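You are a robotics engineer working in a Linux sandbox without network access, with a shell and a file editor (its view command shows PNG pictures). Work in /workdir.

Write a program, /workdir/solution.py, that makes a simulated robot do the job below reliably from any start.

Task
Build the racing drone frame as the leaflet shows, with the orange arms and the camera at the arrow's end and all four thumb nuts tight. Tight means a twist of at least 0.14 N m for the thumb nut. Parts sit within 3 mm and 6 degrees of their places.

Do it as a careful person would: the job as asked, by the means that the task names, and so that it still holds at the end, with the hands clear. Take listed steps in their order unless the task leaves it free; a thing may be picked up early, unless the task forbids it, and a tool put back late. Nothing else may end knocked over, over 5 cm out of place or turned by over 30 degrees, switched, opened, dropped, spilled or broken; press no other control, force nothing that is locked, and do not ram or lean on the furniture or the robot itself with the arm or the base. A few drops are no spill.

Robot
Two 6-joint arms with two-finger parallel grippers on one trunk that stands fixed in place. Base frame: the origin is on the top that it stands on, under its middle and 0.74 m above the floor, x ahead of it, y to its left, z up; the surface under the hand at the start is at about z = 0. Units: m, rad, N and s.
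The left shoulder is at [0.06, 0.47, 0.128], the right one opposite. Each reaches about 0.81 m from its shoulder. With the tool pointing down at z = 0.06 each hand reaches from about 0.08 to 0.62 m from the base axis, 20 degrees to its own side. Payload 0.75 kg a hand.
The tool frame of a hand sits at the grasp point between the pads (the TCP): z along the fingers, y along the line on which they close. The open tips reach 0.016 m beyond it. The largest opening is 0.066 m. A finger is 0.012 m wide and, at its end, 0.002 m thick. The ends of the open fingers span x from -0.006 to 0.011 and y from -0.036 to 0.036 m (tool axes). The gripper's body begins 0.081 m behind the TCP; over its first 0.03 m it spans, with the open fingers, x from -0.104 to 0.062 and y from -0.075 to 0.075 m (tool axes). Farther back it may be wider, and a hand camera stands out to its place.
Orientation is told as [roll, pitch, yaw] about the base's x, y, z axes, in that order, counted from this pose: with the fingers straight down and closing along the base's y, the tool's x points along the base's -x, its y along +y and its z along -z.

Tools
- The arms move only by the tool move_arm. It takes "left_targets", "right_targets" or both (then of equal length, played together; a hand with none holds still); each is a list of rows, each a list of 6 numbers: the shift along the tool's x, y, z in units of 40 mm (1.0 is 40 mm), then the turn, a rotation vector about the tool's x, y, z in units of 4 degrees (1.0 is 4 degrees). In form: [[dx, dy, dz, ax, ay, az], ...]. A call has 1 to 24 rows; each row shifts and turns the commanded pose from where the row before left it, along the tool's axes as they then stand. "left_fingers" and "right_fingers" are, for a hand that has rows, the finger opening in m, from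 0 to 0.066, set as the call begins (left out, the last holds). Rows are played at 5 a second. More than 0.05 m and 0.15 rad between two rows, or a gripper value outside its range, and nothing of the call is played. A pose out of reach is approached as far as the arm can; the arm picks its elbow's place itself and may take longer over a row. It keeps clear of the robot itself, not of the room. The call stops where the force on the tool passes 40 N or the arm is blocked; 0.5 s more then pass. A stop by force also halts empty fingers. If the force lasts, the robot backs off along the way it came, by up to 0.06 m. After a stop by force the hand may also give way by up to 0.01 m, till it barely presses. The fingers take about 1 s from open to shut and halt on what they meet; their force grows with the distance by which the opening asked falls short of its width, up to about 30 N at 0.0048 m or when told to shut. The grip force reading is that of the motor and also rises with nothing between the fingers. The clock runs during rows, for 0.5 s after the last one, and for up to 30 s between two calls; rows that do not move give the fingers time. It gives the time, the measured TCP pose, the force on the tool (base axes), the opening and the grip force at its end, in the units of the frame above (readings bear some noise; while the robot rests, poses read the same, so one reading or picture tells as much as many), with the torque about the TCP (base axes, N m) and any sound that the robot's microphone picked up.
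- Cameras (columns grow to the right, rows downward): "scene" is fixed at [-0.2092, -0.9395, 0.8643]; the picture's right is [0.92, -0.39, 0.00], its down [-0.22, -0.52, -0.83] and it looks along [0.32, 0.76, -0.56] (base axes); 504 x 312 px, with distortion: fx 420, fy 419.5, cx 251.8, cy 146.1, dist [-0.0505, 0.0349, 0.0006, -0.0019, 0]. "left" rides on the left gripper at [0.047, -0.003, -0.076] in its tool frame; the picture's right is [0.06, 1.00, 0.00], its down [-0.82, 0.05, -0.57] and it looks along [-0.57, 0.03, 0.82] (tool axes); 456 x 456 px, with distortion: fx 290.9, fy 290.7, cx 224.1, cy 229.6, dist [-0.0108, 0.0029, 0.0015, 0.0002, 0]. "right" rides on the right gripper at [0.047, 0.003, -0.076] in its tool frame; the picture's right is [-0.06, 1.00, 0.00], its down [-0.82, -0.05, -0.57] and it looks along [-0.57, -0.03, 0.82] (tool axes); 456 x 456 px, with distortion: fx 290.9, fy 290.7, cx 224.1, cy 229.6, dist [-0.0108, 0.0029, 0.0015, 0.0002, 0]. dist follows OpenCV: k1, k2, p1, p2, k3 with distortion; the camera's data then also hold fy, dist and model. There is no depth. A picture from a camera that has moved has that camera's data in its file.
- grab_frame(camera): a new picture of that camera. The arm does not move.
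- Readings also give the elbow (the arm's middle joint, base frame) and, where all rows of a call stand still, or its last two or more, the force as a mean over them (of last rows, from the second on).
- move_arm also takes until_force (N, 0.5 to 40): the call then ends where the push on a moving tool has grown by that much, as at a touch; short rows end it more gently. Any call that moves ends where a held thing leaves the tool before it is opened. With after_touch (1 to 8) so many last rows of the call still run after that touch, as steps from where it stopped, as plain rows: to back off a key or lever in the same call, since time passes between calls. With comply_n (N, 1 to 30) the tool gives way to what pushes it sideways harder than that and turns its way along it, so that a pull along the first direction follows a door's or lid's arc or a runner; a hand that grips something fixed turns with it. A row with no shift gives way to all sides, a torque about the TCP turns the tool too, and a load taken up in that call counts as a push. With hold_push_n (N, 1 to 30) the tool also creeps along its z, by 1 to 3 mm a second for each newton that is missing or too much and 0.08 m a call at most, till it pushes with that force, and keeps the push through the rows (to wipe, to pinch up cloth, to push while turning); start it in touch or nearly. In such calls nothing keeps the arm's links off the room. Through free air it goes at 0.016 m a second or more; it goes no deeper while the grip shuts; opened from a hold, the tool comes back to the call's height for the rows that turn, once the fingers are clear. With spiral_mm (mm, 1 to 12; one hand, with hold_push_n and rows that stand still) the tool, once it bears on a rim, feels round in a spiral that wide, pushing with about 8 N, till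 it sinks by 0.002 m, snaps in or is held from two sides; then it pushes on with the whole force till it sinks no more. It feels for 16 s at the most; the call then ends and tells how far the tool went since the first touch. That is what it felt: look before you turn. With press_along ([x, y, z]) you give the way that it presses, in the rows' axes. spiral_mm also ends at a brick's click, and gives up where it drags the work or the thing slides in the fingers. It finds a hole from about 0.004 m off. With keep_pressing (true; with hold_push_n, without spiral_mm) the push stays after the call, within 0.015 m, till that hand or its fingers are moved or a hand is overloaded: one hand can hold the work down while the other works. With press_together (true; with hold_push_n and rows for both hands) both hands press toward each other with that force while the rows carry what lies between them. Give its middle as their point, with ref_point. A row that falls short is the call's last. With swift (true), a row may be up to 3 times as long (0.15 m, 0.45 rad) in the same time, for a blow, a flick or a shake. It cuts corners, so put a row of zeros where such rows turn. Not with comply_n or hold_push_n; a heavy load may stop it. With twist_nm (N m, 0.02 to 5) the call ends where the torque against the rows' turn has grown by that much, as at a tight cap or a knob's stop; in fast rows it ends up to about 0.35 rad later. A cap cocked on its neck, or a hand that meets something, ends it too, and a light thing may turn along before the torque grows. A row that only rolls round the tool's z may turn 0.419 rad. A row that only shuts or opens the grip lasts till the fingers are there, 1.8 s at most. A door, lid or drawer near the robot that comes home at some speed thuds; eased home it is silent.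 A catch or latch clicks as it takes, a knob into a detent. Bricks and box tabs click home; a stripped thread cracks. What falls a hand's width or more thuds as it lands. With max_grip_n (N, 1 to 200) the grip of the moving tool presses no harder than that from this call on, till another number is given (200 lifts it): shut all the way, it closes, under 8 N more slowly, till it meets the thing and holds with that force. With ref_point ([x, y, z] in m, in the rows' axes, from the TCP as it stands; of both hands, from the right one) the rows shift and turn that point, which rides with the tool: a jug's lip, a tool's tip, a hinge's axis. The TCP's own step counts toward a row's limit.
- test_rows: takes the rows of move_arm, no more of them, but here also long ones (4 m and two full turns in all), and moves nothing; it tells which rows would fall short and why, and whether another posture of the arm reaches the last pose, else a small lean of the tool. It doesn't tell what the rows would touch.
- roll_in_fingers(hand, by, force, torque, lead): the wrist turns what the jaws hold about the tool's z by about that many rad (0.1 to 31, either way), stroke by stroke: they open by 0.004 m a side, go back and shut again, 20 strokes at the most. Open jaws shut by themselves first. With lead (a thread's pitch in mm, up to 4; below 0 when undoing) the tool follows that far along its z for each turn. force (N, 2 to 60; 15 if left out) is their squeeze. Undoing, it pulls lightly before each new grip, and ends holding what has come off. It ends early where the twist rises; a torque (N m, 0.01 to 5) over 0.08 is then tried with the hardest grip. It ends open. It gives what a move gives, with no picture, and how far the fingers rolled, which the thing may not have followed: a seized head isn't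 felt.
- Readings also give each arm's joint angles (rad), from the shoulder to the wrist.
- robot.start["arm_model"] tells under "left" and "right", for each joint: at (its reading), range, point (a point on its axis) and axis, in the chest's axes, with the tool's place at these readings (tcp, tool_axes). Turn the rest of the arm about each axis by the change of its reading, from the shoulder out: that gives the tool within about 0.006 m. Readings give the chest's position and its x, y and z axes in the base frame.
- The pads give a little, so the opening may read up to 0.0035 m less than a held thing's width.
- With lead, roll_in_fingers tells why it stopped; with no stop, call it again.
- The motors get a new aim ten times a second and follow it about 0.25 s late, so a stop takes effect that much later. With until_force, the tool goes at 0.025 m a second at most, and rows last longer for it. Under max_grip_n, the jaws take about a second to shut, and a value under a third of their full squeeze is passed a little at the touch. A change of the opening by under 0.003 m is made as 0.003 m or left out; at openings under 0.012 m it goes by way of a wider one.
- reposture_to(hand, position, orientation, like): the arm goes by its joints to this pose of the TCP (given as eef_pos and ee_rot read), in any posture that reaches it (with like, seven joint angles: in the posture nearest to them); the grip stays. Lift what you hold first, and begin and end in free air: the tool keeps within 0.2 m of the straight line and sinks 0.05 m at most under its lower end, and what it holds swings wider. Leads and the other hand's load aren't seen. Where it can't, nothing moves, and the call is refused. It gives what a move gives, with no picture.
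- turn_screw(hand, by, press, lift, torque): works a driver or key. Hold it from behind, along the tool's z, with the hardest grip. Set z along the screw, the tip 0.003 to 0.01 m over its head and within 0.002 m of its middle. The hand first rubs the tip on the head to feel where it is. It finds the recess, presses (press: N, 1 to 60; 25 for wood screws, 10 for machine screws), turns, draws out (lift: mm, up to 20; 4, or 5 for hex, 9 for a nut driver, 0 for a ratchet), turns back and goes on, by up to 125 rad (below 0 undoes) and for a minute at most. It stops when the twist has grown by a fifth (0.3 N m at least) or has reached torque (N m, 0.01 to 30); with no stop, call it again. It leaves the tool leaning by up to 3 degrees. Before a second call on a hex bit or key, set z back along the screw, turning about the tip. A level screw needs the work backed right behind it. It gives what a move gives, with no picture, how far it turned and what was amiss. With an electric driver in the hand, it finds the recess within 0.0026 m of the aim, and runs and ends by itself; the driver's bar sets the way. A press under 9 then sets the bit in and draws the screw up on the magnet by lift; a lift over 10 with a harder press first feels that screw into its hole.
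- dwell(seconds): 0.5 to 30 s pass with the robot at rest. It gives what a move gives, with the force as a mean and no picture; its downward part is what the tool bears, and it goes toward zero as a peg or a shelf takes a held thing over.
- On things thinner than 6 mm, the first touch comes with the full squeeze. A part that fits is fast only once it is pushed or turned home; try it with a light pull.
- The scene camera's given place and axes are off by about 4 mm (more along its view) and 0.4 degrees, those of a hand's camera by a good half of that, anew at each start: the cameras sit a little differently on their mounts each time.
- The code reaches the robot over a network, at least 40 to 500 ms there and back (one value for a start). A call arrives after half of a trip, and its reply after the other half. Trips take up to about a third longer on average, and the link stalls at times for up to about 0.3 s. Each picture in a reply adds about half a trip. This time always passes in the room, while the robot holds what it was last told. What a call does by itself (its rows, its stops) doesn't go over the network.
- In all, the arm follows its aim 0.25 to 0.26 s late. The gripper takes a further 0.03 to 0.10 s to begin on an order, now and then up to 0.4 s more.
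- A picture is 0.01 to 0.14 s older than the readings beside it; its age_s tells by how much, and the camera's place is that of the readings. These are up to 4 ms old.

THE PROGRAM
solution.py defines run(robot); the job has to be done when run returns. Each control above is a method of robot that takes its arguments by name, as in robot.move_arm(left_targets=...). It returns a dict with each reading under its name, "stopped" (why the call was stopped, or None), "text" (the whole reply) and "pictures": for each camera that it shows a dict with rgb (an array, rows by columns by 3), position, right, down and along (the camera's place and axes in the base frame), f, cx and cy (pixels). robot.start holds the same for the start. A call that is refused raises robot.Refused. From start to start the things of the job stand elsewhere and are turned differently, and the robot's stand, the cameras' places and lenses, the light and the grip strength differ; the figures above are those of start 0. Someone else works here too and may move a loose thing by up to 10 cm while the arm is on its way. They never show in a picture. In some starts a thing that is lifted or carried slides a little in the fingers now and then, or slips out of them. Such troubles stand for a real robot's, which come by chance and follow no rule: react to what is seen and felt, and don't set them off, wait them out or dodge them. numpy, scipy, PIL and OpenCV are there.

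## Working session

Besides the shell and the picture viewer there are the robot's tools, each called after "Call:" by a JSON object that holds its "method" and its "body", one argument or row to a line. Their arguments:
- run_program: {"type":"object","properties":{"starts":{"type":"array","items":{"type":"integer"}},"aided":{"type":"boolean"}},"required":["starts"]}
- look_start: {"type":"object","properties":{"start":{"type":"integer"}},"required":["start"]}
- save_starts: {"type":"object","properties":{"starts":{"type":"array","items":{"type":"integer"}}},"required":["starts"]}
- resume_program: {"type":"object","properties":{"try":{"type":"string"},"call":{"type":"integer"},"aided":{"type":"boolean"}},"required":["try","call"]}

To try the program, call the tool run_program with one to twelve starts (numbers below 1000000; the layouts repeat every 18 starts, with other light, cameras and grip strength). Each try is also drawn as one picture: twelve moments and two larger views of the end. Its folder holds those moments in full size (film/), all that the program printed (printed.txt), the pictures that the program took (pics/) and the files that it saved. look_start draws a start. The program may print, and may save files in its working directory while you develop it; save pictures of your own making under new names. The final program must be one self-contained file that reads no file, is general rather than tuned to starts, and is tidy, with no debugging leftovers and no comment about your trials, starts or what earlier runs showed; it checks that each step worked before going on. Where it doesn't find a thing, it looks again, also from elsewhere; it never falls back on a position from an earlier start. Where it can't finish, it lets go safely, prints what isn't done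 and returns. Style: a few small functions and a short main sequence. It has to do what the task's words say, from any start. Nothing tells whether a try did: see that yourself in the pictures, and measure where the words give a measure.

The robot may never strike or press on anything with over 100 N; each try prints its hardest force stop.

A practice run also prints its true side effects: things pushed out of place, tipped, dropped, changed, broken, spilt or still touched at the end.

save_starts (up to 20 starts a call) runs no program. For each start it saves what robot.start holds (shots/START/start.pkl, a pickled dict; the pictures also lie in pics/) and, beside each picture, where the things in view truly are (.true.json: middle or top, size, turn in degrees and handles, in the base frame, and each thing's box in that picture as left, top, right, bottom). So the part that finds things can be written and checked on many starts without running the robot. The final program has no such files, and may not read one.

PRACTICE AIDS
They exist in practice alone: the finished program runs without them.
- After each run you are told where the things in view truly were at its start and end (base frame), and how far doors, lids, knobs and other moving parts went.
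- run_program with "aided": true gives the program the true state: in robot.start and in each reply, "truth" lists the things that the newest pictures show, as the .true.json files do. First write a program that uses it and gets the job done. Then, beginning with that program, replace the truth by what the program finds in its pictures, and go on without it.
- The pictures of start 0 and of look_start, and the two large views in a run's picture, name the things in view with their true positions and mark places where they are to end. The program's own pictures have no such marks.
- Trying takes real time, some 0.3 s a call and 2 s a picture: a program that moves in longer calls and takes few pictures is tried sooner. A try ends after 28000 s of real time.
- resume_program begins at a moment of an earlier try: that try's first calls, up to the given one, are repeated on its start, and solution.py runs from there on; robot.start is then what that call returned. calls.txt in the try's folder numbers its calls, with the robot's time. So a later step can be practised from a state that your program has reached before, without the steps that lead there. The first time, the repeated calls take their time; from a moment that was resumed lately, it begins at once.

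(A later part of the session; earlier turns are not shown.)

```bash
cd /workdir; cat src/a_shapes.py src/b_vision.py
```

```text
"""Builds the racing drone frame with two arms and their hand cameras.

Each part has a small solid model. The models are fitted to the edges in the pictures, and one
Kalman filter keeps the parts' poses together with the errors of the arms and camera mounts.
Lengths are in mm, angles in rad, poses are 4x4 matrices, twists are (shift, rotation vector).
"""
from collections import namedtuple
from contextlib import suppress

import cv2
import numpy as np
from numpy import pi
from numpy.linalg import inv, norm
from scipy.spatial.transform import Rotation


class Setback(Exception):
    """A step went wrong and has to start over."""


class Trouble(Exception):
    """The job can't be finished."""


# ---------------------------------------------------------------------------------- poses

def pose(x=0, y=0, z=0, rx=0, ry=0, rz=0):
    T = np.eye(4)
    T[:3, :3] = cv2.Rodrigues(np.array([rx, ry, rz], float))[0]
    T[:3, 3] = x, y, z
    return T


def twist(T):
    return np.r_[T[:3, 3], Rotation.from_matrix(T[:3, :3]).as_rotvec()]


def adjoint(T):
    R = T[:3, :3]
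    return np.block([[R, np.cross(T[:3, 3], R, axis=0)], [0 * R, R]])


def apply(T, points):
    return points @ T[:3, :3].T + T[:3, 3]


def nudged(T, step):
    """The pose shifted, and turned about its own origin, along its parent's axes."""
    moved = pose(0, 0, 0, *step[3:]) @ T
    moved[:3, 3] = T[:3, 3] + step[:3]
    return moved


def unit(vectors):
    return vectors / (norm(vectors, axis=-1, keepdims=True) + 1e-9)


def distance(a, b):
    """How far apart two poses are, seen from above."""
    return norm((a - b)[:2, 3])


DOWN = pose(ry=pi)


# ---------------------------------------------------------------------------------- shapes

COLOURS = {  # rough looks of faces that point up and sideways
    'ground': ((95, 140, 195), (95, 140, 195)), 'dark': ((52, 52, 58), (35, 35, 42)),
    'orange': ((215, 115, 50), (125, 60, 30)), 'white': ((205, 210, 220), (125, 130, 145)),
    'green': ((50, 130, 80), (30, 60, 45)), 'red': ((200, 50, 55), (120, 30, 38)),
    'purple': ((130, 60, 190), (40, 28, 95)), 'brass': ((200, 160, 60), (85, 78, 45)),
    'steel': ((190, 190, 195), (160, 160, 168)), 'mirror': ((60, 68, 85), (55, 65, 85))}
COLOURS['wire'] = COLOURS['dark']

Solid = namedtuple('Solid', 'colour low high holes')


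def solid(colour, outline, z0, z1, top=None, holes=()):
    """A convex frustum between two anticlockwise outlines, with upright holes (x, y, radius)."""
    level = np.ones(len(outline))
    return Solid(colour, np.c_[outline, z0 * level], np.c_[outline if top is None else top, z1 * level],
                 np.reshape(holes, (-1, 3)))


def disc(radius, x=0, y=0, sides=24):
    angles = (np.arange(sides) + 0.5) * 2 * pi / sides
    return (x, y) + radius * (1 + (pi / sides) ** 2 / 3) * np.c_[np.cos(angles), np.sin(angles)]


def box(x0, x1, y0, y1, radius=0):
    corners = np.array([(x1, y1), (x0, y1), (x0, y0), (x1, y0)], float)
    if not radius:
        return corners
    arcs = disc(radius, sides=16)
    return np.repeat(corners, 4, axis=0) - np.sign(arcs) * np.abs(arcs).max() + arcs


def strip(*stations):
    """An outline that is symmetric about x, from (x, half width) pairs."""
    return np.array([(x, -w) for x, w in stations] + [(x, w) for x, w in stations[::-1]], float)


def placed(solids, T):
    """The solids shifted and turned about z."""
    return [Solid(s.colour, apply(T, s.low), apply(T, s.high),
                  np.c_[apply(T, s.holes * (1, 1, 0))[:, :2], s.holes[:, 2]]) for s in solids]


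def wall_normals(s):
    along = np.roll(s.low + s.high, -1, axis=0) - s.low - s.high
    return unit(np.cross(along, s.high - s.low))


def edge_samples(s):
    """Rows of point, direction, the normals of both faces, spacing and whether it is a top rim."""
    walls, up = wall_normals(s), np.array([0, 0, 1.])
    edges = []
    for i, wall in enumerate(walls):
        j = (i + 1) % len(walls)
        edges += [(s.high[i], s.high[j], wall, up, 1), (s.low[i], s.low[j], wall, -up, 0),
                  (s.low[j], s.high[j], wall, walls[j], 0)]
    for x, y, radius in s.holes:
        ring = solid('', disc(radius, x, y, 16), s.low[0, 2], s.high[0, 2])
        for i, wall in enumerate(np.roll(wall_normals(ring), 1, axis=0)):
            edges += [(ring.high[i - 1], ring.high[i], -wall, up, 1), (ring.low[i - 1], ring.low[i], -wall, -up, 0)]
    rows = []
    for a, b, face, other_face, rim in edges:
        count = int(norm(b - a) / max(2, norm(b - a) / 60)) + 1
        shared = np.r_[unit(b - a), face, other_face, norm(b - a) / count, rim]
        rows.append(np.c_[np.linspace(a, b, 2 * count + 1)[1::2], np.tile(shared, (count, 1))])
    return np.vstack(rows)


class Shape:
    """A rigid set of solids."""

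    def __init__(self, solids):
        self.solids = solids
        self.corners = np.vstack([np.r_[s.low, s.high] for s in solids])
        self.edges = np.vstack([edge_samples(s) for s in solids])
        self.planes, self.balls = [], []
        for s in solids:
            normals = np.r_[wall_normals(s), [(0, 0, -1), (0, 0, 1)]]
            self.planes.append((normals, (normals * np.r_[s.low, s.low[:1], s.high[:1]]).sum(1)))
            corners = np.r_[s.low, s.high]
            self.balls.append(np.r_[corners.mean(0), norm(corners - corners.mean(0), axis=1).max()])
        self.balls = np.array(self.balls)

    def cast(self, eye, rays):
        """For unit rays from the eye: the distance, solid and face normal of the first hit."""
        depth, index, normal = np.full(len(rays), np.inf), np.full(len(rays), -1), np.zeros((len(rays), 3))
        to_ball = self.balls[:, :3] - eye
        near = (to_ball ** 2).sum(1) - (rays @ to_ball.T) ** 2 < self.balls[:, 3] ** 2
        for k in np.flatnonzero(near.any(0)):
            i = np.flatnonzero(near[:, k])
            normals, offsets = self.planes[k]
            slope = rays[i] @ normals.T + 1e-12
            crossing = (offsets - normals @ eye) / slope
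            entries = np.where(slope < 0, crossing, -np.inf)
            enter, leave = entries.max(1), np.where(slope > 0, crossing, np.inf).min(1)
            face = normals[entries.argmax(1)]
            hit = (0 < enter) & (enter < leave) & (enter < depth[i])
            for x, y, radius in self.solids[k].holes:
                first, last = (norm((eye + t[:, None] * rays[i])[:, :2] - (x, y), axis=1) < radius
                               for t in (enter, leave))
                hit &= ~(first & last)
                face[first] = 0
            depth[i[hit]], index[i[hit]], normal[i[hit]] = enter[hit], k, face[hit]
        return depth, index, normal


CORNERS = np.array([(1, 1), (1, -1), (-1, -1), (-1, 1)])
BOLTS = 32 * CORNERS
BOLT_TIP, MOTOR = 50, 79.2  # how high the bolts stand, and how far out on an arm its motor is
SQUARE = box(-42.05, 42.05, -42.05, 42.05, 7.5)
PLATE = solid('dark', SQUARE, 1, 3, holes=np.c_[BOLTS, [2.8] * 4])


def bottom_plate():
    """The arrow points along x."""
    solids = [solid('dark', SQUARE, 1.1, 4), solid('dark', box(30, 74.1, -13.1, 13.1, 5), 1.1, 4),
              solid('orange', strip((54, 3.1), (62, 3.1)), 4, 4.2), solid('orange', strip((62, 8.3), (72.2, 0.1)), 4, 4.2)]
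    for bolt in BOLTS:
        shank = disc(2.45, *bolt, 12)
        solids += [solid('mirror', shank, 4, 40.3), solid('steel', shank, 40.3, 45.5),
                   solid('steel', shank, 45.5, 48.8, disc(1.2, *bolt, 12))]
    return solids


def motor_arm(colour):
    """The origin is under the bolt hole, x runs to the motor."""
    motor = disc(13.5, MOTOR)
    return [solid(colour, strip((-26.1, 6.3), (-24.4, 8), (12.4, 8), (21.7, 6.6)), 1, 9, holes=[(0, 0, 2.75), (-18.1, 0, 2.4)]),
            solid(colour, strip((21.7, 6.6), (57.8, 6.6)), 1, 9),
            solid(colour, strip((57.8, 6.6), (68.3, 15), (88, 15), (95.9, 6.2)), 1, 9),
            solid('white', strip((15.4, 3.7), (21.9, 3.7)), 9, 11.4), solid('wire', strip((21.9, 3), (66, 3)), 9, 9.6),
            solid('wire', strip((40.8, 6.9), (44.1, 6.9)), 1, 10), solid('dark', motor, 9, 25.5),
            solid('steel', motor, 25.5, 26.5), solid('steel', disc(2.3, MOTOR, 0, 8), 26.5, 41)]


def camera_deck():
    """The camera looks along x."""
    boards = box(-15.05, 15.05, -15.05, 15.05)
    return [PLATE, solid('dark', boards, 3, 18.7), solid('green', boards, 18.7, 20.2),
            solid('red', box(34.2, 52.1, -9.3, 9.3, 2), 4.5, 21.4), solid('dark', box(52.1, 60.3, -5.1, 5.1), 9.7, 17.6)]


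def fingers(opening):
    """The two fingers in the tool frame."""
    root, tip = box(-30.6, 23, 7.9, 36) + (0, opening / 2), box(-2.2, 7.5, -0.1, 2) + (0, opening / 2)
    return [solid('dark', root[::side] * (1, side), -62, 15.9, tip[::side] * (1, side)) for side in (1, -1)]


SHAPES = {
    'bottom plate': Shape(bottom_plate()), 'orange arm': Shape(motor_arm('orange')),
    'white arm': Shape(motor_arm('white')), 'camera deck': Shape(camera_deck()),
    'top plate': Shape([PLATE, solid('white', disc(11), 3, 15.5)]),
    'spacer': Shape([solid('purple', disc(6.2), 0.6, 23.8)]),
    'thumb nut': Shape([solid('dark', disc(7.4), 0, 3, holes=[(0, 0, 2.3)]),
                        solid('brass', disc(9.7), 3, 13, holes=[(0, 0, 2.3)])])}


# ---------------------------------------------------------------------------------- pictures

class View:
    """An undistorted picture, and the pixels in it that the fingers leave free."""

    def __init__(self, picture, fingers):
        self.focal = np.array([picture['f'], picture['fy']])
        self.centre = np.array([picture['cx'], picture['cy']])
        K = np.r_[np.c_[np.diag(self.focal), self.centre], [(0, 0, 1)]]
        size = picture['rgb'].shape[1::-1]
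        maps = cv2.initUndistortRectifyMap(K, np.array(picture['dist'], float), None, K, size, cv2.CV_32F)
        rgb = cv2.remap(picture['rgb'].astype(np.float32), *maps, cv2.INTER_CUBIC, borderMode=cv2.BORDER_REPLICATE)
        self.rgb = cv2.GaussianBlur(rgb, (0, 0), 0.7)
        self.free = np.pad(np.ones(np.subtract(size[::-1], 8), np.uint8), 4)
        self.free *= 1 - self.silhouette(fingers, 7)

    def silhouette(self, solids, rim):
        """The pixels that (solid, pose in the camera) pairs cover, with a rim around them."""
        mask = np.zeros_like(self.free)
        for s, Z in solids:
            corners = apply(Z, np.r_[s.low, s.high])
            if corners[:, 2].min() > 1:
                hull = cv2.convexHull(self.pixels(corners).round().astype(np.int32))
                cv2.fillConvexPoly(mask, hull, 1)
                cv2.polylines(mask, [hull], True, 1, rim)
        return mask

    def pixels(self, points):
        return points[..., :2] / np.maximum(points[..., 2:], 1) * self.focal + self.centre

    def rays(self, pixels):
        return unit(np.c_[(pixels - self.centre) / self.focal, np.ones(len(pixels))])

    def shows(self, pixels):
        return sample(self.free, pixels[None], cv2.INTER_NEAREST)[0] > 0

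    def jacobian(self, Z, points, direction):
        """How far the points of a part at pose Z move along an image direction, per twist of the part."""
        seen = apply(Z, points)
        across = direction * self.focal / seen[:, 2:]
        pull = np.c_[across, -(across * seen[:, :2]).sum(1) / seen[:, 2]] @ Z[:3, :3]
        return np.c_[pull, np.cross(points, pull)]


def sample(image, pixels, mode=cv2.INTER_LINEAR):
    return cv2.remap(image, pixels.astype(np.float32), None, mode)


def render(scene, rays, up):
    """Distance and expected colour along camera rays; the scene lists (shape, pose in the camera)."""
    depth, colour = np.full(len(rays), np.inf), np.tile(np.array(COLOURS['ground'][0], float), (len(rays), 1))
    for shape, Z in scene:
        found, index, normal = shape.cast(inv(Z)[:3, 3], rays @ Z[:3, :3])
        hit = found < depth
        top, side = np.array([COLOURS[s.colour] for s in shape.solids], float)[index[hit]].transpose(1, 0, 2)
        shade = side + (top - side) * np.clip(normal[hit] @ (up @ Z[:3, :3]), 0, 1)[:, None]
        colour[hit] = shade * np.where(normal[hit].any(1), 1, 0.4)[:, None]
        depth[hit] = found[hit]
    return depth, colour


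Outline = namedtuple('Outline', 'points normals contrast outward weights')


def outline(view, shape, Z, others, up):
    """The edge points of a part that should show, with their image normals and colour steps."""
    edges = shape.edges
    to_eye = inv(Z)[:3, 3] - edges[:, :3]
    front, other_front = ((to_eye * edges[:, k:k + 3]).sum(1) > 0 for k in (6, 9))
    edges = edges[(front != other_front) | (front & (edges[:, 13] > 0))]
    edges = edges[view.shows(view.pixels(apply(Z, edges[:, :3])))]
    seen = apply(Z, edges[:, :3])
    pixels = view.pixels(seen)
    along = view.pixels(apply(Z, edges[:, :3] + edges[:, 3:6] * edges[:, 12:13])) - pixels
    normals = unit(along)[:, ::-1] * (1, -1)
    depth, colour = render([(shape, Z)] + others, view.rays(np.r_[pixels + normals, pixels - normals]), up)
    contrast = np.subtract(*np.split(colour, 2))
    unhidden = (abs(depth.reshape(2, -1) - norm(seen, axis=1)) < 4 + 10 * abs(edges[:, 5])).any(0)
    shown = unhidden & (norm(contrast, axis=1) > 55)
    weights = np.minimum(norm(along, axis=1) / 5, 1)
    outward = np.tanh(np.subtract(*np.split(np.minimum(depth, 9000), 2)) / 3)
    return Outline(*(column[shown] for column in (edges[:, :3], normals, contrast, outward, weights)))


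def telling(edges):
    """Whether an outline has enough edges across every direction to pin a part down."""
    return np.linalg.eigvalsh(edges.normals.T * edges.weights @ edges.normals)[0] > 2.5


def strength(steps, contrast):
    """The size of colour steps. Glare changes colours, so only steps opposite to the expected count nothing."""
    return 0.4 * np.sqrt(np.einsum('...c,...c', steps, steps)) + 0.6 * np.einsum('...c,...c', steps, unit(contrast))


def edge_score(view, edges, pixels, reach):
    """For several sets of pixels: how much of the outline has its colour step there."""
    step = sample(view.rgb, pixels + reach * edges.normals) - sample(view.rgb, pixels - reach * edges.normals)
    match = strength(step, edges.contrast.astype(np.float32)) / norm(edges.contrast, axis=1)
    return (np.clip(match, -0.2, 0.7) * sample(view.free, pixels, cv2.INTER_NEAREST)) @ edges.weights / edges.weights.sum()


def search(view, edges, Z, spread):
    """The pose near Z, within the covariance `spread`, at which the outline fits best."""
    edges = Outline(*(column[::len(edges.points) // 120 + 1] for column in edges))
    pixels = view.pixels(apply(Z, edges.points))
    motion = np.stack([view.jacobian(Z, edges.points, axis) for axis in np.eye(2)], axis=1)
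    root = np.linalg.cholesky(spread + 1e-10 * np.eye(6))
    blur = np.sqrt(((motion @ root) ** 2).sum(2).mean())
    random, best, scale = np.random.default_rng(0), np.zeros((1, 6)), 1.3
    while blur * scale > 1.5:
        guesses = best[random.integers(len(best), size=1500)] + scale * random.normal(size=(1500, 6))
        scores = edge_score(view, edges, pixels + np.tensordot(guesses @ root.T, motion, (1, 2)),
                            np.clip(blur * scale / 3, 1.5, 5))
        best = guesses[np.argsort(0.002 * (guesses ** 2).sum(1) - scores)[:12]]
        scale *= 0.4
    return Z @ pose(*root @ best[0])


def edge_offsets(view, edges, Z, reach):
    """How far along its normal each edge lies from the model's, and how clearly it shows (0 to 1)."""
    steps = np.arange(-reach - 1, reach + 1.01, 0.25)
    lines = view.pixels(apply(Z, edges.points))[:, None] + steps[:, None] * edges.normals[:, None]
    profile = sample(view.rgb, lines, cv2.INTER_CUBIC)
    rise = strength(profile[:, 6:] - profile[:, :-6], edges.contrast[:, None])
    before, middle, after, steps = rise[:, :-2], rise[:, 1:-1], rise[:, 2:], steps[4:-4]
    peaks = np.where((middle >= before) & (middle > after), middle * np.exp(-(steps / reach) ** 2), 0)
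    best = np.arange(len(peaks)), peaks.argmax(1)
    bend = np.minimum((before - 2 * middle + after)[best], -1e-6)
    clear = np.clip(peaks[best] / (3 + 0.05 * norm(edges.contrast, axis=1)) - 0.4, 0, 1)
    return steps[best[1]] + np.clip(0.125 * (before - after)[best] / bend, -0.2, 0.2), clear


Fit = namedtuple('Fit', 'pose information pull match')


def fit(view, shape, Z, spread, others, up):
    """Fits a part near the pose Z. Gives None where too little of it is in sight."""
    edges = outline(view, shape, Z, others, up)
    if not telling(edges):
        return None
    start, Z = Z, search(view, edges, Z, spread)
    prior = np.diag(np.r_[np.zeros(6), 16, 6])  # two more unknowns: how far bright areas and the part itself swell
    prior[:6, :6] = inv(4 * spread + np.diag([0.1] * 3 + [1e-5] * 3))
    for stage, reach in enumerate((4, 3, 2.5, 2, 2)):
        if stage in (0, 2):
            edges = outline(view, shape, Z, others, up)
            if not telling(edges):
                return None
        offsets, clear = edge_offsets(view, edges, Z, reach)
        J = np.c_[view.jacobian(Z, edges.points, edges.normals), np.sign(edges.contrast.sum(1)), edges.outward]
        step = np.zeros(8)
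        for scale in (reach / 2, reach / 3, reach / 4):
            weights = 4 * edges.weights * clear / (1 + ((offsets - J @ step) / scale) ** 2)
            A, b = J.T @ (J * weights[:, None]), J.T @ (weights * offsets)
            step = np.linalg.solve(A + prior, b - prior @ np.r_[twist(inv(start) @ Z), 0, 0])
        Z = Z @ pose(*step[:6])
    match = edges.weights @ (clear * (np.abs(offsets - J @ step) < 1.1)) / edges.weights.sum()
    swell, b = A[:6, 6:] @ inv((A + prior)[6:, 6:]), b - A[:, :6] @ step[:6]
    return Fit(Z, A[:6, :6] - swell @ A[6:, :6], b[:6] - swell @ b[6:], match)
```

```bash
cd /workdir; cat src/c_filter.py src/d_hand.py src/e_steps.py
```

```text
# ---------------------------------------------------------------------------------- belief

class Belief:
    """A Kalman filter over the errors of its members. Each member has `at` and `correct`."""

    def __init__(self):
        self.covariance, self.members = np.zeros((0, 0)), []

    def add(self, member, sigmas):
        member.at = slice(len(self.covariance), len(self.covariance) + len(sigmas))
        self.covariance = np.pad(self.covariance, (0, len(sigmas)))
        self.members.append(member)
        self.loosen(member, sigmas)

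    def loosen(self, member, sigmas, keep=1.0):
        """Keeps a share of the member's present error and adds a new one."""
        self.covariance[member.at] *= np.reshape(keep, (-1, 1))
        self.covariance[:, member.at] *= keep
        self.covariance[member.at, member.at] += np.diag(np.square(sigmas))

    def rows(self, member, block):
        rows = np.zeros((6, len(self.covariance)))
        rows[:, member.at] = block
        return rows

    def spread(self, rows):
        return rows @ self.covariance @ rows.T

    def update(self, rows, information, pull):
        """Takes in a measurement of the twist `rows @ error`, given in information form."""
        gain = self.covariance @ rows.T @ inv(np.eye(6) + information @ self.spread(rows))
        self.covariance -= gain @ information @ rows @ self.covariance
        self.covariance = (self.covariance + self.covariance.T) / 2
        for member in self.members:
            member.correct(gain[member.at] @ pull)


# How much a touch may shift and turn a part
ON_TABLE = np.array([1.2, 1.2, 0.1, 0.001, 0.001, 0.02])
HELD = np.array([1, 0.6, 1, 0.02, 0.025, 0.03])
ON_BOLT = np.array([0.05, 0.05, 0.05, 0.001, 0.001, 0.03])


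class Part:
    """A thing on the table, or with a holder: a hand or the frame. `local` is its pose there.

    `quality` tells how well it was recognised, and is zero while its place is unknown.
    """

    def __init__(self, belief, kind, shape):
        self.belief, self.kind, self.shape = belief, kind, shape
        self.holder, self.local, self.play, self.quality = None, np.eye(4), ON_TABLE, 0
        self.width, self.turned = 0, 0  # its width where it is held, and how far a nut has been screwed on
        belief.add(self, np.zeros(6))

    def place(self, holder, where, sigmas):
        self.holder, self.local, self.play = holder, where, HELD if holder else ON_TABLE
        self.belief.loosen(self, sigmas, keep=0)

    def correct(self, step):
        self.local = nudged(self.local, step)

    def pose(self):
        return self.holder.pose() @ self.local if self.holder else self.local

    def movers(self):
        """The parts whose shifting would shift this one."""
        return [self, self.holder] if isinstance(self.holder, Part) else [self]

    def rows(self):
        """How the filter's errors move the part, as a twist in the base frame."""
        parent = self.holder.pose() if self.holder else np.eye(4)
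        own = self.belief.rows(self, adjoint(parent @ pose(*self.local[:3, 3])))
        return own + self.holder.rows() if self.holder else own

    def seen_from(self, hand):
        """Its pose in a hand's camera, and how the filter's errors move it there, along its own axes."""
        T = self.pose()
        return inv(hand.camera()) @ T, adjoint(inv(T)) @ (self.rows() - hand.rows(of_camera=True))


# ---------------------------------------------------------------------------------- arms

UPPER_ARM, ELBOW_BEND, FOREARM, WRIST_TO_TCP = 305.85, 0.196, 300, 200
JOINT_AXES = 2, 1, 1, 2, 1, 2
LINKS = [np.eye(4), pose(ry=ELBOW_BEND) @ pose(z=UPPER_ARM) @ pose(ry=-ELBOW_BEND), pose(z=FOREARM),
         np.eye(4), np.eye(4), pose(z=WRIST_TO_TCP)]


def forward(shoulder, joints):
    """The tool's pose, and the twist in the base frame that each joint gives it."""
    T, screws = pose(*shoulder), []
    for angle, axis, link in zip(joints, JOINT_AXES, LINKS):
        screws.append(np.r_[np.cross(T[:3, 3], T[:3, axis]), T[:3, axis]])
        T = T @ pose(0, 0, 0, *angle * np.eye(3)[axis]) @ link
    return T, np.transpose(screws)


def inverse(shoulder, T):
    """The joints for a tool pose, elbow up. Out of reach, the arm points at it stretched."""
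    x, y, z = T[:3, 3] - WRIST_TO_TCP * T[:3, 2] - shoulder
    span = (x * x + y * y + z * z - UPPER_ARM ** 2 - FOREARM ** 2) / (2 * UPPER_ARM * FOREARM)
    bend = np.arccos(np.clip(span, -1, 1))
    waist = np.arctan2(y, x)
    lean = np.arctan2(np.hypot(x, y), z) - np.arctan2(FOREARM * np.sin(bend), UPPER_ARM + FOREARM * np.cos(bend))
    W = (pose(rz=waist) @ pose(ry=lean + bend))[:3, :3].T @ T[:3, :3]
    return np.array([waist, lean - ELBOW_BEND, bend + ELBOW_BEND,
                     np.arctan2(W[1, 2], W[0, 2]), np.arccos(W[2, 2]), np.arctan2(W[2, 1], -W[2, 0])])


JOINT_ERROR = np.array([0.015, 0.015, 0.02, 0.04, 0.04, 0.04])
JOINT_DRIFT = np.array([0.003, 0.004, 0.006, 0.008, 0.01, 0.006])
MOUNT_ERROR = np.array([2, 2, 3, 0.005, 0.005, 0.005])


class Arm:
    """What is believed of an arm: a fixed and a drifting offset of its joints, and its camera's mount."""

    def __init__(self, belief, side, start):
        self.belief, self.side = belief, side
        model = start['arm_model'][side]
        self.shoulder = 1000 * np.add(model['point'][1], start['chest position'])
        self.limits = np.delete(model['range'], 2, axis=0)
        self.offset, self.drift = np.zeros(6), np.zeros(6)
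        self.joints = inverse(self.shoulder, self.read_pose(start))
        picture = start['pictures'][side]
        camera = pose(*1000 * np.array(picture['position']))
        camera[:3, :3] = Rotation.from_matrix(np.c_[picture['right'], picture['down'], picture['along']]).as_matrix()
        self.mount = inv(self.read_pose(start)) @ camera
        belief.add(self, np.r_[JOINT_ERROR, JOINT_DRIFT, MOUNT_ERROR])
        self.take(start)

    def read_pose(self, reply):
        turn = Rotation.from_euler('xyz', reply[self.side + '_ee_rot']).as_rotvec()
        return pose(*1000 * np.array(reply[self.side + '_eef_pos']), *turn) @ DOWN

    def take(self, reply):
        """Takes in the readings after a move; the farther it went, the less the old drift holds."""
        joints = inverse(self.shoulder, self.read_pose(reply))
        keep = np.exp(-norm((joints - self.joints) * (1, 1, 1, 1, 1, 0.1)) ** 1.5 - 0.001)
        self.belief.loosen(self, np.r_[np.zeros(6), JOINT_DRIFT * np.sqrt(1 - keep ** 2), np.zeros(6)],
                           np.repeat([1, keep, 1], 6))
        self.drift *= keep
        self.joints, self.opening = joints, 1000 * reply[self.side + '_grip_width']
        self.torque = -self.read_pose(reply)[:3, 2] @ reply[self.side + '_torque']

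    def correct(self, step):
        self.offset += step[:6]
        self.drift += step[6:12]
        self.mount = nudged(self.mount, step[12:])

    def pose(self):
        return forward(self.shoulder, self.joints + self.offset + self.drift)[0]

    def camera(self):
        return self.pose() @ self.mount

    def rows(self, of_camera=False):
        """How the filter's errors move the tool or its camera, as a twist in the base frame."""
        tool, screws = forward(self.shoulder, self.joints + self.offset + self.drift)
        return self.belief.rows(self, np.c_[screws, screws, of_camera * adjoint(tool @ pose(*self.mount[:3, 3]))])


DEAD_BAND = np.array([0.003, 0.017, 0.008, 0.003, 0.004, 0.004])
OPEN = 66


def leg(shoulder, start, goal):
    """Tool poses along a straight line, with the wrist rolling evenly between its end stops."""
    first, last = inverse(shoulder, start), inverse(shoulder, goal)
    count = int(norm(goal[:3, 3] - start[:3, 3]) / 45) + 1
    while True:
        poses = [start]
        for share in np.arange(1, count + 1) / count:
            joints = first + share * (last - first)
            T = forward(shoulder, joints)[0]
            T[:3, 3] = start[:3, 3] + share * (goal[:3, 3] - start[:3, 3])
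            poses.append(T @ pose(rz=joints[5] - inverse(shoulder, T)[5]))
        turn = max(norm(twist(inv(a) @ b)[3:]) for a, b in zip(poses, poses[1:]))
        if turn < 0.145:
            return poses[1:]
        count = int(count * turn / 0.14) + 1


class Hand(Arm):
    """Moves an arm to true poses, making up for its joints' offsets, sag and friction."""

    def __init__(self, robot, belief, side):
        super().__init__(belief, side, robot.start)
        self.robot = robot
        self.aim, self.lag = self.read_pose(robot.start), np.zeros(6)

    def joints_for(self, tool):
        return inverse(self.shoulder, tool) - self.offset - self.drift

    def slack(self, tool):
        """How far, in rad, a pose keeps the joints from their ends, and the elbow and wrist from stretching."""
        joints = self.joints_for(tool)
        return min(*(joints - self.limits[:, 0]), *(self.limits[:, 1] - joints), joints[2] - 0.45, joints[4] - 0.1)

    def forearm(self, tool):
        """Where the elbow and the wrist are at a tool pose."""
        waist, lean = self.joints_for(tool)[:2]
        elbow = pose(*self.shoulder, rz=waist) @ pose(ry=lean) @ LINKS[1]
        return elbow[:3, 3], tool[:3, 3] - WRIST_TO_TCP * tool[:3, 2]

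    def play(self, poses, opening=None, **options):
        """Sends the aim through these poses. Gives the reason if it was stopped on the way."""
        steps = [twist(inv(a) @ b) for a, b in zip([self.aim] + poses, poses)]
        rows = (steps / np.repeat([40, np.radians(4)], 3)).tolist()
        if opening is not None:
            options[self.side + '_fingers'] = min(opening, OPEN) / 1000
        for first in range(0, len(rows), 24):
            reply = self.robot.move_arm(**{self.side + '_targets': rows[first:first + 24]}, **options)
            self.take(reply)
            if reply['stopped']:
                self.aim = self.read_pose(reply)
                return reply['stopped']
        self.aim = poses[-1]
        return None

    def go(self, *tools, opening=None, learn=0.6):
        """Moves along straight legs. The share `learn` of the last miss is taken for lag."""
        poses, before = [self.aim], self.joints
        for tool in tools:
            joints = self.joints_for(tool)
            command = joints + self.lag + DEAD_BAND * np.tanh((joints - before) / 0.002)
            command = np.clip(command, *(self.limits + (0.01, -0.01)).T)
            poses += leg(self.shoulder, poses[-1], forward(self.shoulder, command)[0])
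            before = joints
        stopped = self.play(poses[1:], opening)
        if stopped:
            raise Setback(stopped)
        self.lag += learn * np.clip(joints - self.joints, -0.03, 0.03)

    def settle(self, goal, tolerance):
        """Goes to a pose, and again while the joints stick short of it. Gives the distance left."""
        for _ in range(4):
            self.go(goal)
            miss = (inv(goal) @ self.pose())[:3, 3]
            if norm(miss[:2]) < tolerance and abs(miss[2]) < 2 * tolerance:
                break
        return norm(miss)

    def roll(self, angle, pitch=0, **options):
        """Turns the tool about its axis, along a thread of that pitch. Gives the reason if it was stopped."""
        angles = np.linspace(0, angle, int(abs(angle) / 0.41) + 2)[1:]
        return self.play([self.aim @ pose(z=pitch * a / (2 * pi), rz=a) for a in angles], **options)

    def grip(self, opening):
        self.play([self.aim], opening)

    def view(self):
        picture = self.robot.grab_frame(camera=self.side)['pictures'][self.side]
        return View(picture, [(f, inv(self.mount)) for f in fingers(self.opening)])


# ---------------------------------------------------------------------------------- the job

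def leaflet_steps():
    """Each part's kind and its seat on the bottom plate, in the leaflet's order."""
    def on_bolts(z):
        return [pose(x, y, z, rz=np.arctan2(y, x)) for x, y in BOLTS]
    return [*zip(['orange arm'] * 2 + ['white arm'] * 2, on_bolts(4)), ('camera deck', pose(z=13)),
            *(('spacer', seat) for seat in on_bolts(16)), ('top plate', pose(z=40)),
            *(('thumb nut', seat) for seat in on_bolts(43))]


def turns(count):
    return [pose(rz=2 * pi * k / count) for k in range(count)]


Grasp = namedtuple('Grasp', 'tool width')


def grasp(width, x, y, tips, yaw=0, lean=0):
    """A tool pose on a part, with the fingertips at the given height, and the part's width there."""
    return Grasp(pose(x, y, tips + 3, rz=yaw) @ pose(ry=lean) @ pose(z=13) @ DOWN, width)


def leaning(width, x, tips, yaws, leans):
    return [grasp(width, x, 0, tips, yaw, sign * lean) for yaw in yaws for lean in leans for sign in (1, -1)]


STEPS = leaflet_steps()
FINISHED = Shape(bottom_plate() + [s for kind, seat in STEPS for s in placed(SHAPES[kind].solids, seat)])
ROUND = 'spacer', 'thumb nut'

# Per kind: the grasps to mount it with, further ones to shift or right it with, the turns that leave it looking
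# the same, the ways it can lie on the table (upright first), and the tool shifts that show the frame past it.
Handling = namedtuple('Handling', 'grasps other_grasps aliases rests peeks')
PLATE_PEEKS = [pose(30, 65), pose(30, -65)]
ARM_HANDLING = Handling(
    [grasp(13.2, 29, 0, 1.5)],
    [grasp(13.2, 32, 0, 1.5, pi), *(grasp(27, MOTOR, 0, 14, k * pi / 4) for k in range(8)),
     *leaning(27, MOTOR, 16, (pi / 2, -pi / 2), (0.95, 1.65))],
    turns(1), [pose(z=1, ry=-0.038), *(pose(z=10.3, ry=-0.07) @ pose(rx=roll) for roll in (1.66, -1.66))], [pose(40)])
HANDLING = {
    'bottom plate': Handling([grasp(5, x, y, 24, np.arctan2(y, x) + k * pi / 2) for x, y in BOLTS for k in (1, -1)],
                             [], turns(1), turns(1), []),
    'orange arm': ARM_HANDLING, 'white arm': ARM_HANDLING,
    'camera deck': Handling([grasp(30, 0, 0, 7, yaw) for yaw in (0, pi)], leaning(30, 0, 9, (0, pi), [0.2]),
                            turns(1), turns(1), PLATE_PEEKS),
    'top plate': Handling([grasp(22, 0, 0, 5.5)], leaning(22, 0, 6, [0], [0.2]), turns(4), turns(1), PLATE_PEEKS),
    'spacer': Handling([grasp(12, 0, 0, 11)], leaning(12, 0, 10, [0], (0.35, 0.9, pi / 2)),
                       turns(16) + [pose(z=24, rx=pi) @ turn for turn in turns(16)],
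                       [pose(), pose(-12, 0, 6, ry=pi / 2)], turns(1)),
    'thumb nut': Handling([grasp(19.4, 0, 0, 4.5)], leaning(19.4, 0, 4.5, [0], (0.35, 0.9, pi / 2, pi - 0.7, pi)),
                          turns(16), [pose(), pose(-7, 0, 9.7, ry=pi / 2), pose(z=13, ry=pi)], turns(1))}
```

```bash
cd /workdir; cat src/f_map.py src/f_spot.py src/g_bench.py
```

```text
# ---------------------------------------------------------------------------------- room to move

CELL, MAP_CORNER, MAP_SIZE = 3, np.array([-150, -690]), (460, 320)
TABLE = np.dstack([*np.meshgrid(*map(np.arange, MAP_SIZE[::-1])), np.zeros(MAP_SIZE)]) * CELL + (*MAP_CORNER, 0)
WHITE_STRIP = 260  # up to this x the table may be white, beyond it lies the mat
ROBOT_PARTS = [(Shape([solid('dark', disc(radius), 0, height)]), pose(x, y))
               for x, y, radius, height in ((0, 0, 45, 900), (60, 470, 60, 200), (60, -470, 60, 200))]


def cells(points):
    """The map's column and row under each point."""
    return np.clip((points[..., :2] - MAP_CORNER) / CELL + 0.5, 0, np.array(MAP_SIZE[::-1]) - 1).astype(np.int32)


def relief(items):
    """A height map of (shape, pose) pairs."""
    heights = np.zeros(MAP_SIZE, np.float32)
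    blocks = [apply(T, np.r_[s.low, s.high]) for shape, T in items for s in shape.solids]
    for block in sorted(blocks, key=lambda block: block[:, 2].max()):
        cv2.fillConvexPoly(heights, cv2.convexHull(cells(block)), block[:, 2].max())
    return heights


def widened(heights, margin):
    size = 2 * round(margin / CELL) + 1
    return cv2.dilate(heights, cv2.getStructuringElement(cv2.MORPH_ELLIPSE, (size, size)))


def footprint(shape, T, margin=0):
    return widened(relief([(shape, T)]), margin) > 0


def patches(mask, rows, columns):
    """Those areas of a mask that are at least so many cells in size."""
    return cv2.morphologyEx(mask.astype(np.uint8), cv2.MORPH_OPEN, np.ones((rows, columns), np.uint8))


def foreign_heights(mat, white):
    """Guesses the heights of what covers the table. A wide band ahead is the foot of a standing leaflet."""
    leaflets = np.maximum.accumulate(patches(~mat & (TABLE[..., 0] > WHITE_STRIP + 60), 41, 3), axis=1)
    slopes = np.minimum(2 * CELL * np.cumsum(leaflets, axis=1), 275)
    return np.maximum(slopes, 30 * patches(~mat & ~white, 3, 3)).astype(np.float32)


def gripper_points(opening):
    """Points on the fingers, the gripper's body and its camera, in the tool frame."""
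    rings = np.vstack([np.linspace(f.low, f.high, 14) for f in fingers(opening)])
    body = np.mgrid[-104:70:9j, -75:75:7j, -72:-141:2j].reshape(3, -1).T
    return np.vstack([*rings, *(rings + np.roll(rings, 1, axis=1)) / 2, body])


class Room:
    """Rates tool poses by how near they come to things and to the ends of the arm's joints."""

    def __init__(self, heights, opening, *loads):
        self.layers = np.stack([widened(heights, margin) for margin in (3, 9, 18)], axis=-1)
        self.points = np.vstack([gripper_points(opening), *loads])

    def outline(self, hand, tool):
        """Points on the gripper, its load and the forearm."""
        return np.r_[apply(tool, self.points), np.linspace(*hand.forearm(tool), 8)]

    def cost(self, hand, tool, impossible=np.inf):
        slack = hand.slack(tool)
        if slack < 0.1:
            return impossible
        points = self.outline(hand, tool)
        column, row = cells(points).T
        hits = (self.layers[row, column] > points[:, 2:]).any(0)
        return impossible if hits[0] else 3 * hits[1] + hits[2] + 5 * max(0.4 - slack, 0) + 20 * abs(tool[2, 1])


def cheapest(options, further_cost=lambda thing: 0):
    """The best of some (cost, thing) pairs. Further costs are worked out only while they can matter."""
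    best = np.inf, None
    for cost, thing in sorted(options, key=lambda option: option[0]):
        if cost < best[0]:
            best = min(best, (cost + further_cost(thing), thing), key=lambda option: option[0])
    return best


# ---------------------------------------------------------------------------------- finding parts

def colour_masks(view):
    """Which pixels show which colour, judged against the blue mat."""
    def hsv(image):
        return cv2.split(cv2.cvtColor(np.clip(image, 0, None).astype(np.float32), cv2.COLOR_RGB2HSV))
    hue, saturation, value = hsv(view.rgb)
    mat = (abs(hue - 212) < 18) & (saturation > 0.33) & (value > 90)
    if mat.mean() > 0.04:
        hue, saturation, value = hsv(view.rgb * COLOURS['ground'][0] / np.median(view.rgb[mat], axis=0))

    def tinted(low, high, least=0.3):
        return ((hue - low) % 360 < high - low) & (saturation > least) & (value > 45)
    masks = {'ground': tinted(195, 226) & (value > 105), 'white': (saturation < 0.3) & (value > 135),
             'dark': (value < 75) | ((value < 125) & (saturation < 0.36)), 'orange': tinted(5, 34),
             'brass': tinted(34, 100, 0.12), 'green': tinted(100, 185, 0.12), 'purple': tinted(232, 300), 'red': tinted(335, 372)}
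    masks['steel'] = masks['white'] | masks['dark'] | masks['orange']
    glare = view.rgb[..., :2].min(2) > 225
    masks['brass'] |= glare & (cv2.dilate(patches(glare, 45, 45), np.ones((15, 15))) == 0)
    return {name: (mask * view.free).astype(np.uint8) for name, mask in masks.items()}


def probes(shape, rest):
    """Points along the rim of each colour of a resting part as seen from above, and on the table around it."""
    half = np.abs(shape.corners).max() + 15
    grid = np.mgrid[-half:half:150j, -half:half:150j, :1].reshape(3, -1).T
    step, eye = half / 75, np.array([0, 0, 9000])
    rays = unit(grid - eye)
    depth, index, _ = shape.cast(apply(inv(rest), eye), rays @ rest[:3, :3])
    names = np.array([s.colour for s in shape.solids] + ['ground'])[index]
    points, groups = eye + np.minimum(depth, eye[2])[:, None] * rays, {}
    for name in np.unique(names):
        region = (names == name).astype(np.uint8)
        inside = step * cv2.distanceTransform(region.reshape(150, 150), cv2.DIST_L2, 3).ravel()
        if region.sum() * step ** 2 > min(100, half) and name != 'wire':
            rim = points[abs(inside - (8 if name == 'ground' else min(0.6 * inside.max(), 5))) < step]
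            rim = rim[np.argsort(np.arctan2(*(rim - rim.mean(0))[:, :2].T))]
            groups[name] = rim[np.linspace(0, len(rim), 24, endpoint=False).astype(int)]
    return groups


def resemblance(view, masks, camera, groups, places):
    """For each place on the table: how well the picture shows the probes' colours there (0 to 1)."""
    centres, score = apply(inv(camera), places).astype(np.float32), 1
    for name, points in groups.items():
        pixels = view.pixels(centres[:, None] + (points @ camera[:3, :3]).astype(np.float32))
        share = sample(masks[name], pixels, cv2.INTER_NEAREST).mean(1)
        if name == 'ground':
            white = sample(masks['white'], pixels, cv2.INTER_NEAREST).mean(1)
            share = np.sqrt(np.minimum(share + white * np.where(places[:, 0] < WHITE_STRIP, 1, share), 1))
        score = score * share * (share > 0.4)
    return score ** (1 / len(groups))


def sightings(view, masks, camera, ground, shape, rest, count):
    """Likely poses of a part that rests on one of the ground points, as (score, pose), tried at `count` turns."""
    groups, found = probes(shape, rest), []
    key = min(groups.keys() - {'ground', 'steel'}, key=lambda name: masks[name].sum())
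    near = ground[norm(ground - camera[:3, 3], axis=-1) < 1.65 * camera[2, 3]]
    for turn in turns(count):
        turned = {name: apply(turn, points) for name, points in groups.items()}
        column, row = np.clip(view.pixels(apply(inv(camera), near + turned[key][0])), 0, len(view.free) - 1).astype(int).T
        places = near[masks[key][row, column] > 0][:30000]
        if len(places):
            scores = resemblance(view, masks, camera, turned, places)
            found += [(scores[i], pose(*places[i]) @ turn @ rest) for i in np.argsort(-scores)[:60] if scores[i] > 0.6]
    distinct = []
    for score, T in sorted(found, key=lambda item: -item[0]):
        if all(distance(T, other) > 16 + np.ptp(shape.corners[:, 1]) / 3 for _, other in distinct):
            distinct.append((score, T))
    return distinct


# ---------------------------------------------------------------------------------- the bench

MEASURING_ERROR = np.diag(np.square([0.15] * 3 + [0.002] * 3))
SIGHTING_ERROR = np.diag(np.square([2.5, 2.5, 3, 0.015, 0.015, 0.12]))
LYING_FLAT, PROPPED_UP = np.array([60, 60, 0.2, 0.002, 0.002, 0.5]), np.array([60, 60, 4, 0.08, 0.08, 0.5])
GOOD_MATCH, GOOD_SIGHTING, SURPRISING = 0.45, 0.6, 40
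JOLT = 3.5  # by how many times its play a part may slide or be pushed between two looks


class Bench:
    """The hands, the parts, and what the cameras have shown of them and of the table."""

    def __init__(self, robot):
        self.belief = Belief()
        self.hands = [Hand(robot, self.belief, side) for side in ('left', 'right')]
        self.parts = [Part(self.belief, kind, SHAPES[kind]) for kind in ['bottom plate'] + [kind for kind, _ in STEPS]]
        self.frame = self.parts[0]
        self.home = self.site = None  # where the frame is meant to be built, and where it is growing
        self.fitted = []  # the mounted arms and nuts; the other parts have no play and become one with the frame
        self.tight = []  # the corners whose nuts are tight
        self.shots, self.foreign = [], np.zeros(MAP_SIZE, np.float32)
        self.mat = self.bare = np.zeros(MAP_SIZE, bool)
        for hand in self.hands:
            own = Part(self.belief, 'fingers', Shape(fingers(hand.opening)))
            own.holder = hand
            self.measure(hand, View(robot.start['pictures'][hand.side], []), own)

    def known(self):
        return [part for part in self.parts if part.quality and (self.frame.quality or part.holder is not self.frame)]

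    def loose(self, kind=None):
        """The known parts that are still to be mounted."""
        return [part for part in self.known() if part not in (self.frame, *self.fitted) and kind in (None, part.kind)]

    def lost(self):
        return [part for part in self.parts if not part.quality]

    def held(self, hand):
        return [part for part in self.parts if part.holder is hand]

    def nudge(self, share):
        """Allows for a touch of the frame."""
        for part in self.frame, *self.fitted:
            self.belief.loosen(part, share * part.play)

    def offset(self, part, seat):
        """The twist from a seat on the frame to a part."""
        return twist(inv(self.frame.pose() @ seat) @ part.pose())

    def heights(self, *ignored):
        """A height map of all that stands on the table."""
        standing = [(part.shape, part.pose()) for part in self.known()
                    if part not in ignored and part.holder not in self.hands]
        return np.maximum(self.foreign, relief(standing + ROBOT_PARTS))

    def around(self, hand, part, T):
        """The other known parts near a pose, as (shape, pose in the hand's camera)."""
        return [(other.shape, inv(hand.camera()) @ other.pose()) for other in self.known()
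                if other is not part and distance(other.pose(), T) < 200]

    def in_sight(self, hand, view, reach):
        """The known parts within reach of a hand's camera, those with the longest visible outline first."""
        def length(part):
            others = self.around(hand, part, part.pose())
            return outline(view, part.shape, part.seen_from(hand)[0], others, hand.camera()[2, :3]).weights.sum()
        parts = [part for part in self.known() if norm((part.pose() - hand.camera())[:3, 3]) < reach]
        return sorted(parts, key=length, reverse=True)

    def absorb(self, hand, part, found):
        """Corrects the belief by a fit. One that surprises it shows that the part has moved."""
        Z, rows = part.seen_from(hand)
        soften = inv(np.eye(6) + found.information @ MEASURING_ERROR)
        information = soften @ found.information
        pull = soften @ found.pull + information @ twist(inv(Z) @ found.pose)
        for mover in part.movers():
            scatter = information + information @ self.belief.spread(rows) @ information + 1e-6 * np.eye(6)
            if pull @ inv(scatter) @ pull > SURPRISING and part.quality:
                self.belief.loosen(mover, JOLT * mover.play)
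        self.belief.update(rows, information, pull)

    def measure(self, hand, view, part, insist=False):
        """Fits a part where it is believed, or with `insist` also around there. Gives the match, or None if hidden."""
        Z, rows = part.seen_from(hand)
        spread, others, up = self.belief.spread(rows), self.around(hand, part, part.pose()), hand.camera()[2, :3]
        found = fit(view, part.shape, Z, spread, others, up)
        if found and insist and found.match < 0.8:
            moved = JOLT * np.hstack([rows[:, mover.at] * mover.play for mover in part.movers()])
            second = fit(view, part.shape, Z, spread + moved @ moved.T, others, up)
            found = second if second and second.match > found.match + 0.08 else found
        if found and found.match > GOOD_MATCH:
            self.absorb(hand, part, found)
        return found and found.match

    def watch(self, hand, *parts):
        """Takes a picture and measures these parts and those near by. One that has gone is a setback."""
        view, best = hand.view(), {}
        for part in dict.fromkeys([*self.in_sight(hand, view, 260), *parts]):
            match = self.measure(hand, view, part, insist=part in parts and best.get(part, 0) < 0.7)
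            if match is not None:
                best.update({mover: max(match, best.get(mover, 0)) for mover in part.movers()})
        for part in parts:
            if part.quality and best.get(part, 1) < GOOD_MATCH:
                (self.frame if part in self.fitted else part).quality = 0
                raise Setback(f'the {part.kind} is not where it should be')

    def overview(self, hand):
        """Takes a picture from afar and checks the known parts in it. One that fails twice counts as lost."""
        view = hand.view()
        for part in self.in_sight(hand, view, 600):
            match = self.measure(hand, view, part)
            if match is not None and match < 0.3 and part not in self.fitted:
                part.quality = part.quality / 2 if part.quality > GOOD_SIGHTING else 0
        return view, colour_masks(view)

    def covered(self, hand, view, rim, colour=None):
        """The pixels that the known parts cover, or only their pieces of one colour."""
        return view.silhouette([(s, part.seen_from(hand)[0]) for part in self.known()
                                for s in part.shape.solids if colour in (None, s.colour)], rim)

    def scan(self, hand):
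        """Looks for parts that stand upright on the table. A find takes the place of those that were seen worse."""
        view, masks = self.overview(hand)
        camera, finds = hand.camera(), []
        for kind, shape in SHAPES.items():
            for score, T in sightings(view, masks, camera, TABLE, shape, HANDLING[kind].rests[0], 1 if kind in ROUND else 48):
                found = fit(view, shape, inv(camera) @ T, SIGHTING_ERROR, [], camera[2, :3])
                finds += [(score * found.match * (0.7 if abs(T[1, 3]) > 490 else 1), kind, T, found)] if found else []
        for quality, kind, T, found in sorted(finds, key=lambda find: -find[0]):
            alike, area = [part for part in self.parts if part.kind == kind], footprint(SHAPES[kind], T)
            rivals = [part for part in self.known() if distance(part.pose(), T) < 200
                      and (area & footprint(part.shape, part.pose())).sum() > min(area.sum() / 5, 12)]
            part = min([rival for rival in rivals if rival in alike] or alike, key=lambda part: part.quality)
            if quality > max(GOOD_SIGHTING, *(rival.quality for rival in [part, *rivals])):
                for rival in rivals:
                    rival.quality = 0
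                self.admit(hand, part, quality, T, found, LYING_FLAT)
        self.chart(hand, view, masks)

    def seek(self, hand):
        """Looks for the lost parts among the colours that nothing else explains. They may lie any way, on anything."""
        view, masks = self.overview(hand)
        heights = relief([(part.shape, part.pose()) for part in self.known()])
        seats = [(self.frame.pose() @ seat)[:3, 3] for _, seat in STEPS]
        ground = np.r_[np.dstack([TABLE[..., :2], heights]).reshape(-1, 3), seats]
        for part in self.lost():
            unexplained = {name: mask * (1 - self.covered(hand, view, 7, name)) for name, mask in masks.items()}
            unexplained.update(dark=masks['dark'], steel=masks['steel'], ground=masks['ground'] | self.covered(hand, view, 7))
            find = max(self.candidates(hand, view, unexplained, ground, heights, part), key=lambda find: find[0], default=[0])
            if find[0] > GOOD_SIGHTING + 0.05:
                self.admit(hand, part, *find)
        self.chart(hand, view, masks)

    def candidates(self, hand, view, masks, ground, heights, part):
        """Fits of a lost part in each way that it can lie, as (quality, pose, fit, how it may stray from that pose)."""
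        camera = hand.camera()
        for rest in HANDLING[part.kind].rests:
            count = 1 if part.kind in ROUND and rest[2, 2] ** 2 > 0.5 else 48
            for score, T in sightings(view, masks, camera, ground, part.shape, rest, count):
                sigmas = PROPPED_UP if heights[footprint(part.shape, T)].any() else LYING_FLAT
                error = np.diag(np.square(sigmas * (0, 0, 1, 1, 1, 0)))
                turn = adjoint(pose(0, 0, 0, *-twist(T)[3:]))
                found = fit(view, part.shape, inv(camera) @ T, turn @ (SIGHTING_ERROR + error) @ turn.T,
                            self.around(hand, part, T), camera[2, :3])
                if found:
                    yield score * found.match * (0.7 if abs(T[1, 3]) > 490 else 1), T, found, sigmas

    def admit(self, hand, part, quality, T, found, sigmas):
        part.quality = 0
        part.place(None, T, sigmas)
        self.absorb(hand, part, found)
        part.quality = quality

    def chart(self, hand, view, masks):
        """Adds a picture to the table's map, and draws that anew with what is known by now of the arms' errors."""
        layers = np.dstack([masks['ground'] | self.covered(hand, view, 17), masks['white']])
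        self.shots.append((hand, hand.joints + hand.drift, view, layers))
        seen = np.zeros((*MAP_SIZE, 2), np.uint8)
        for hand, joints, view, layers in self.shots:
            camera = forward(hand.shoulder, joints + hand.offset)[0] @ hand.mount
            seen |= sample(layers, view.pixels(apply(inv(camera), TABLE)), cv2.INTER_NEAREST)
        self.mat, white = patches(seen[..., 0] == 0, 2, 2) == 0, seen[..., 1] > 0
        self.bare = patches(~self.mat & ~(white & (TABLE[..., 0] < WHITE_STRIP)), 2, 2) == 0
        self.foreign = foreign_heights(self.mat, white)
```

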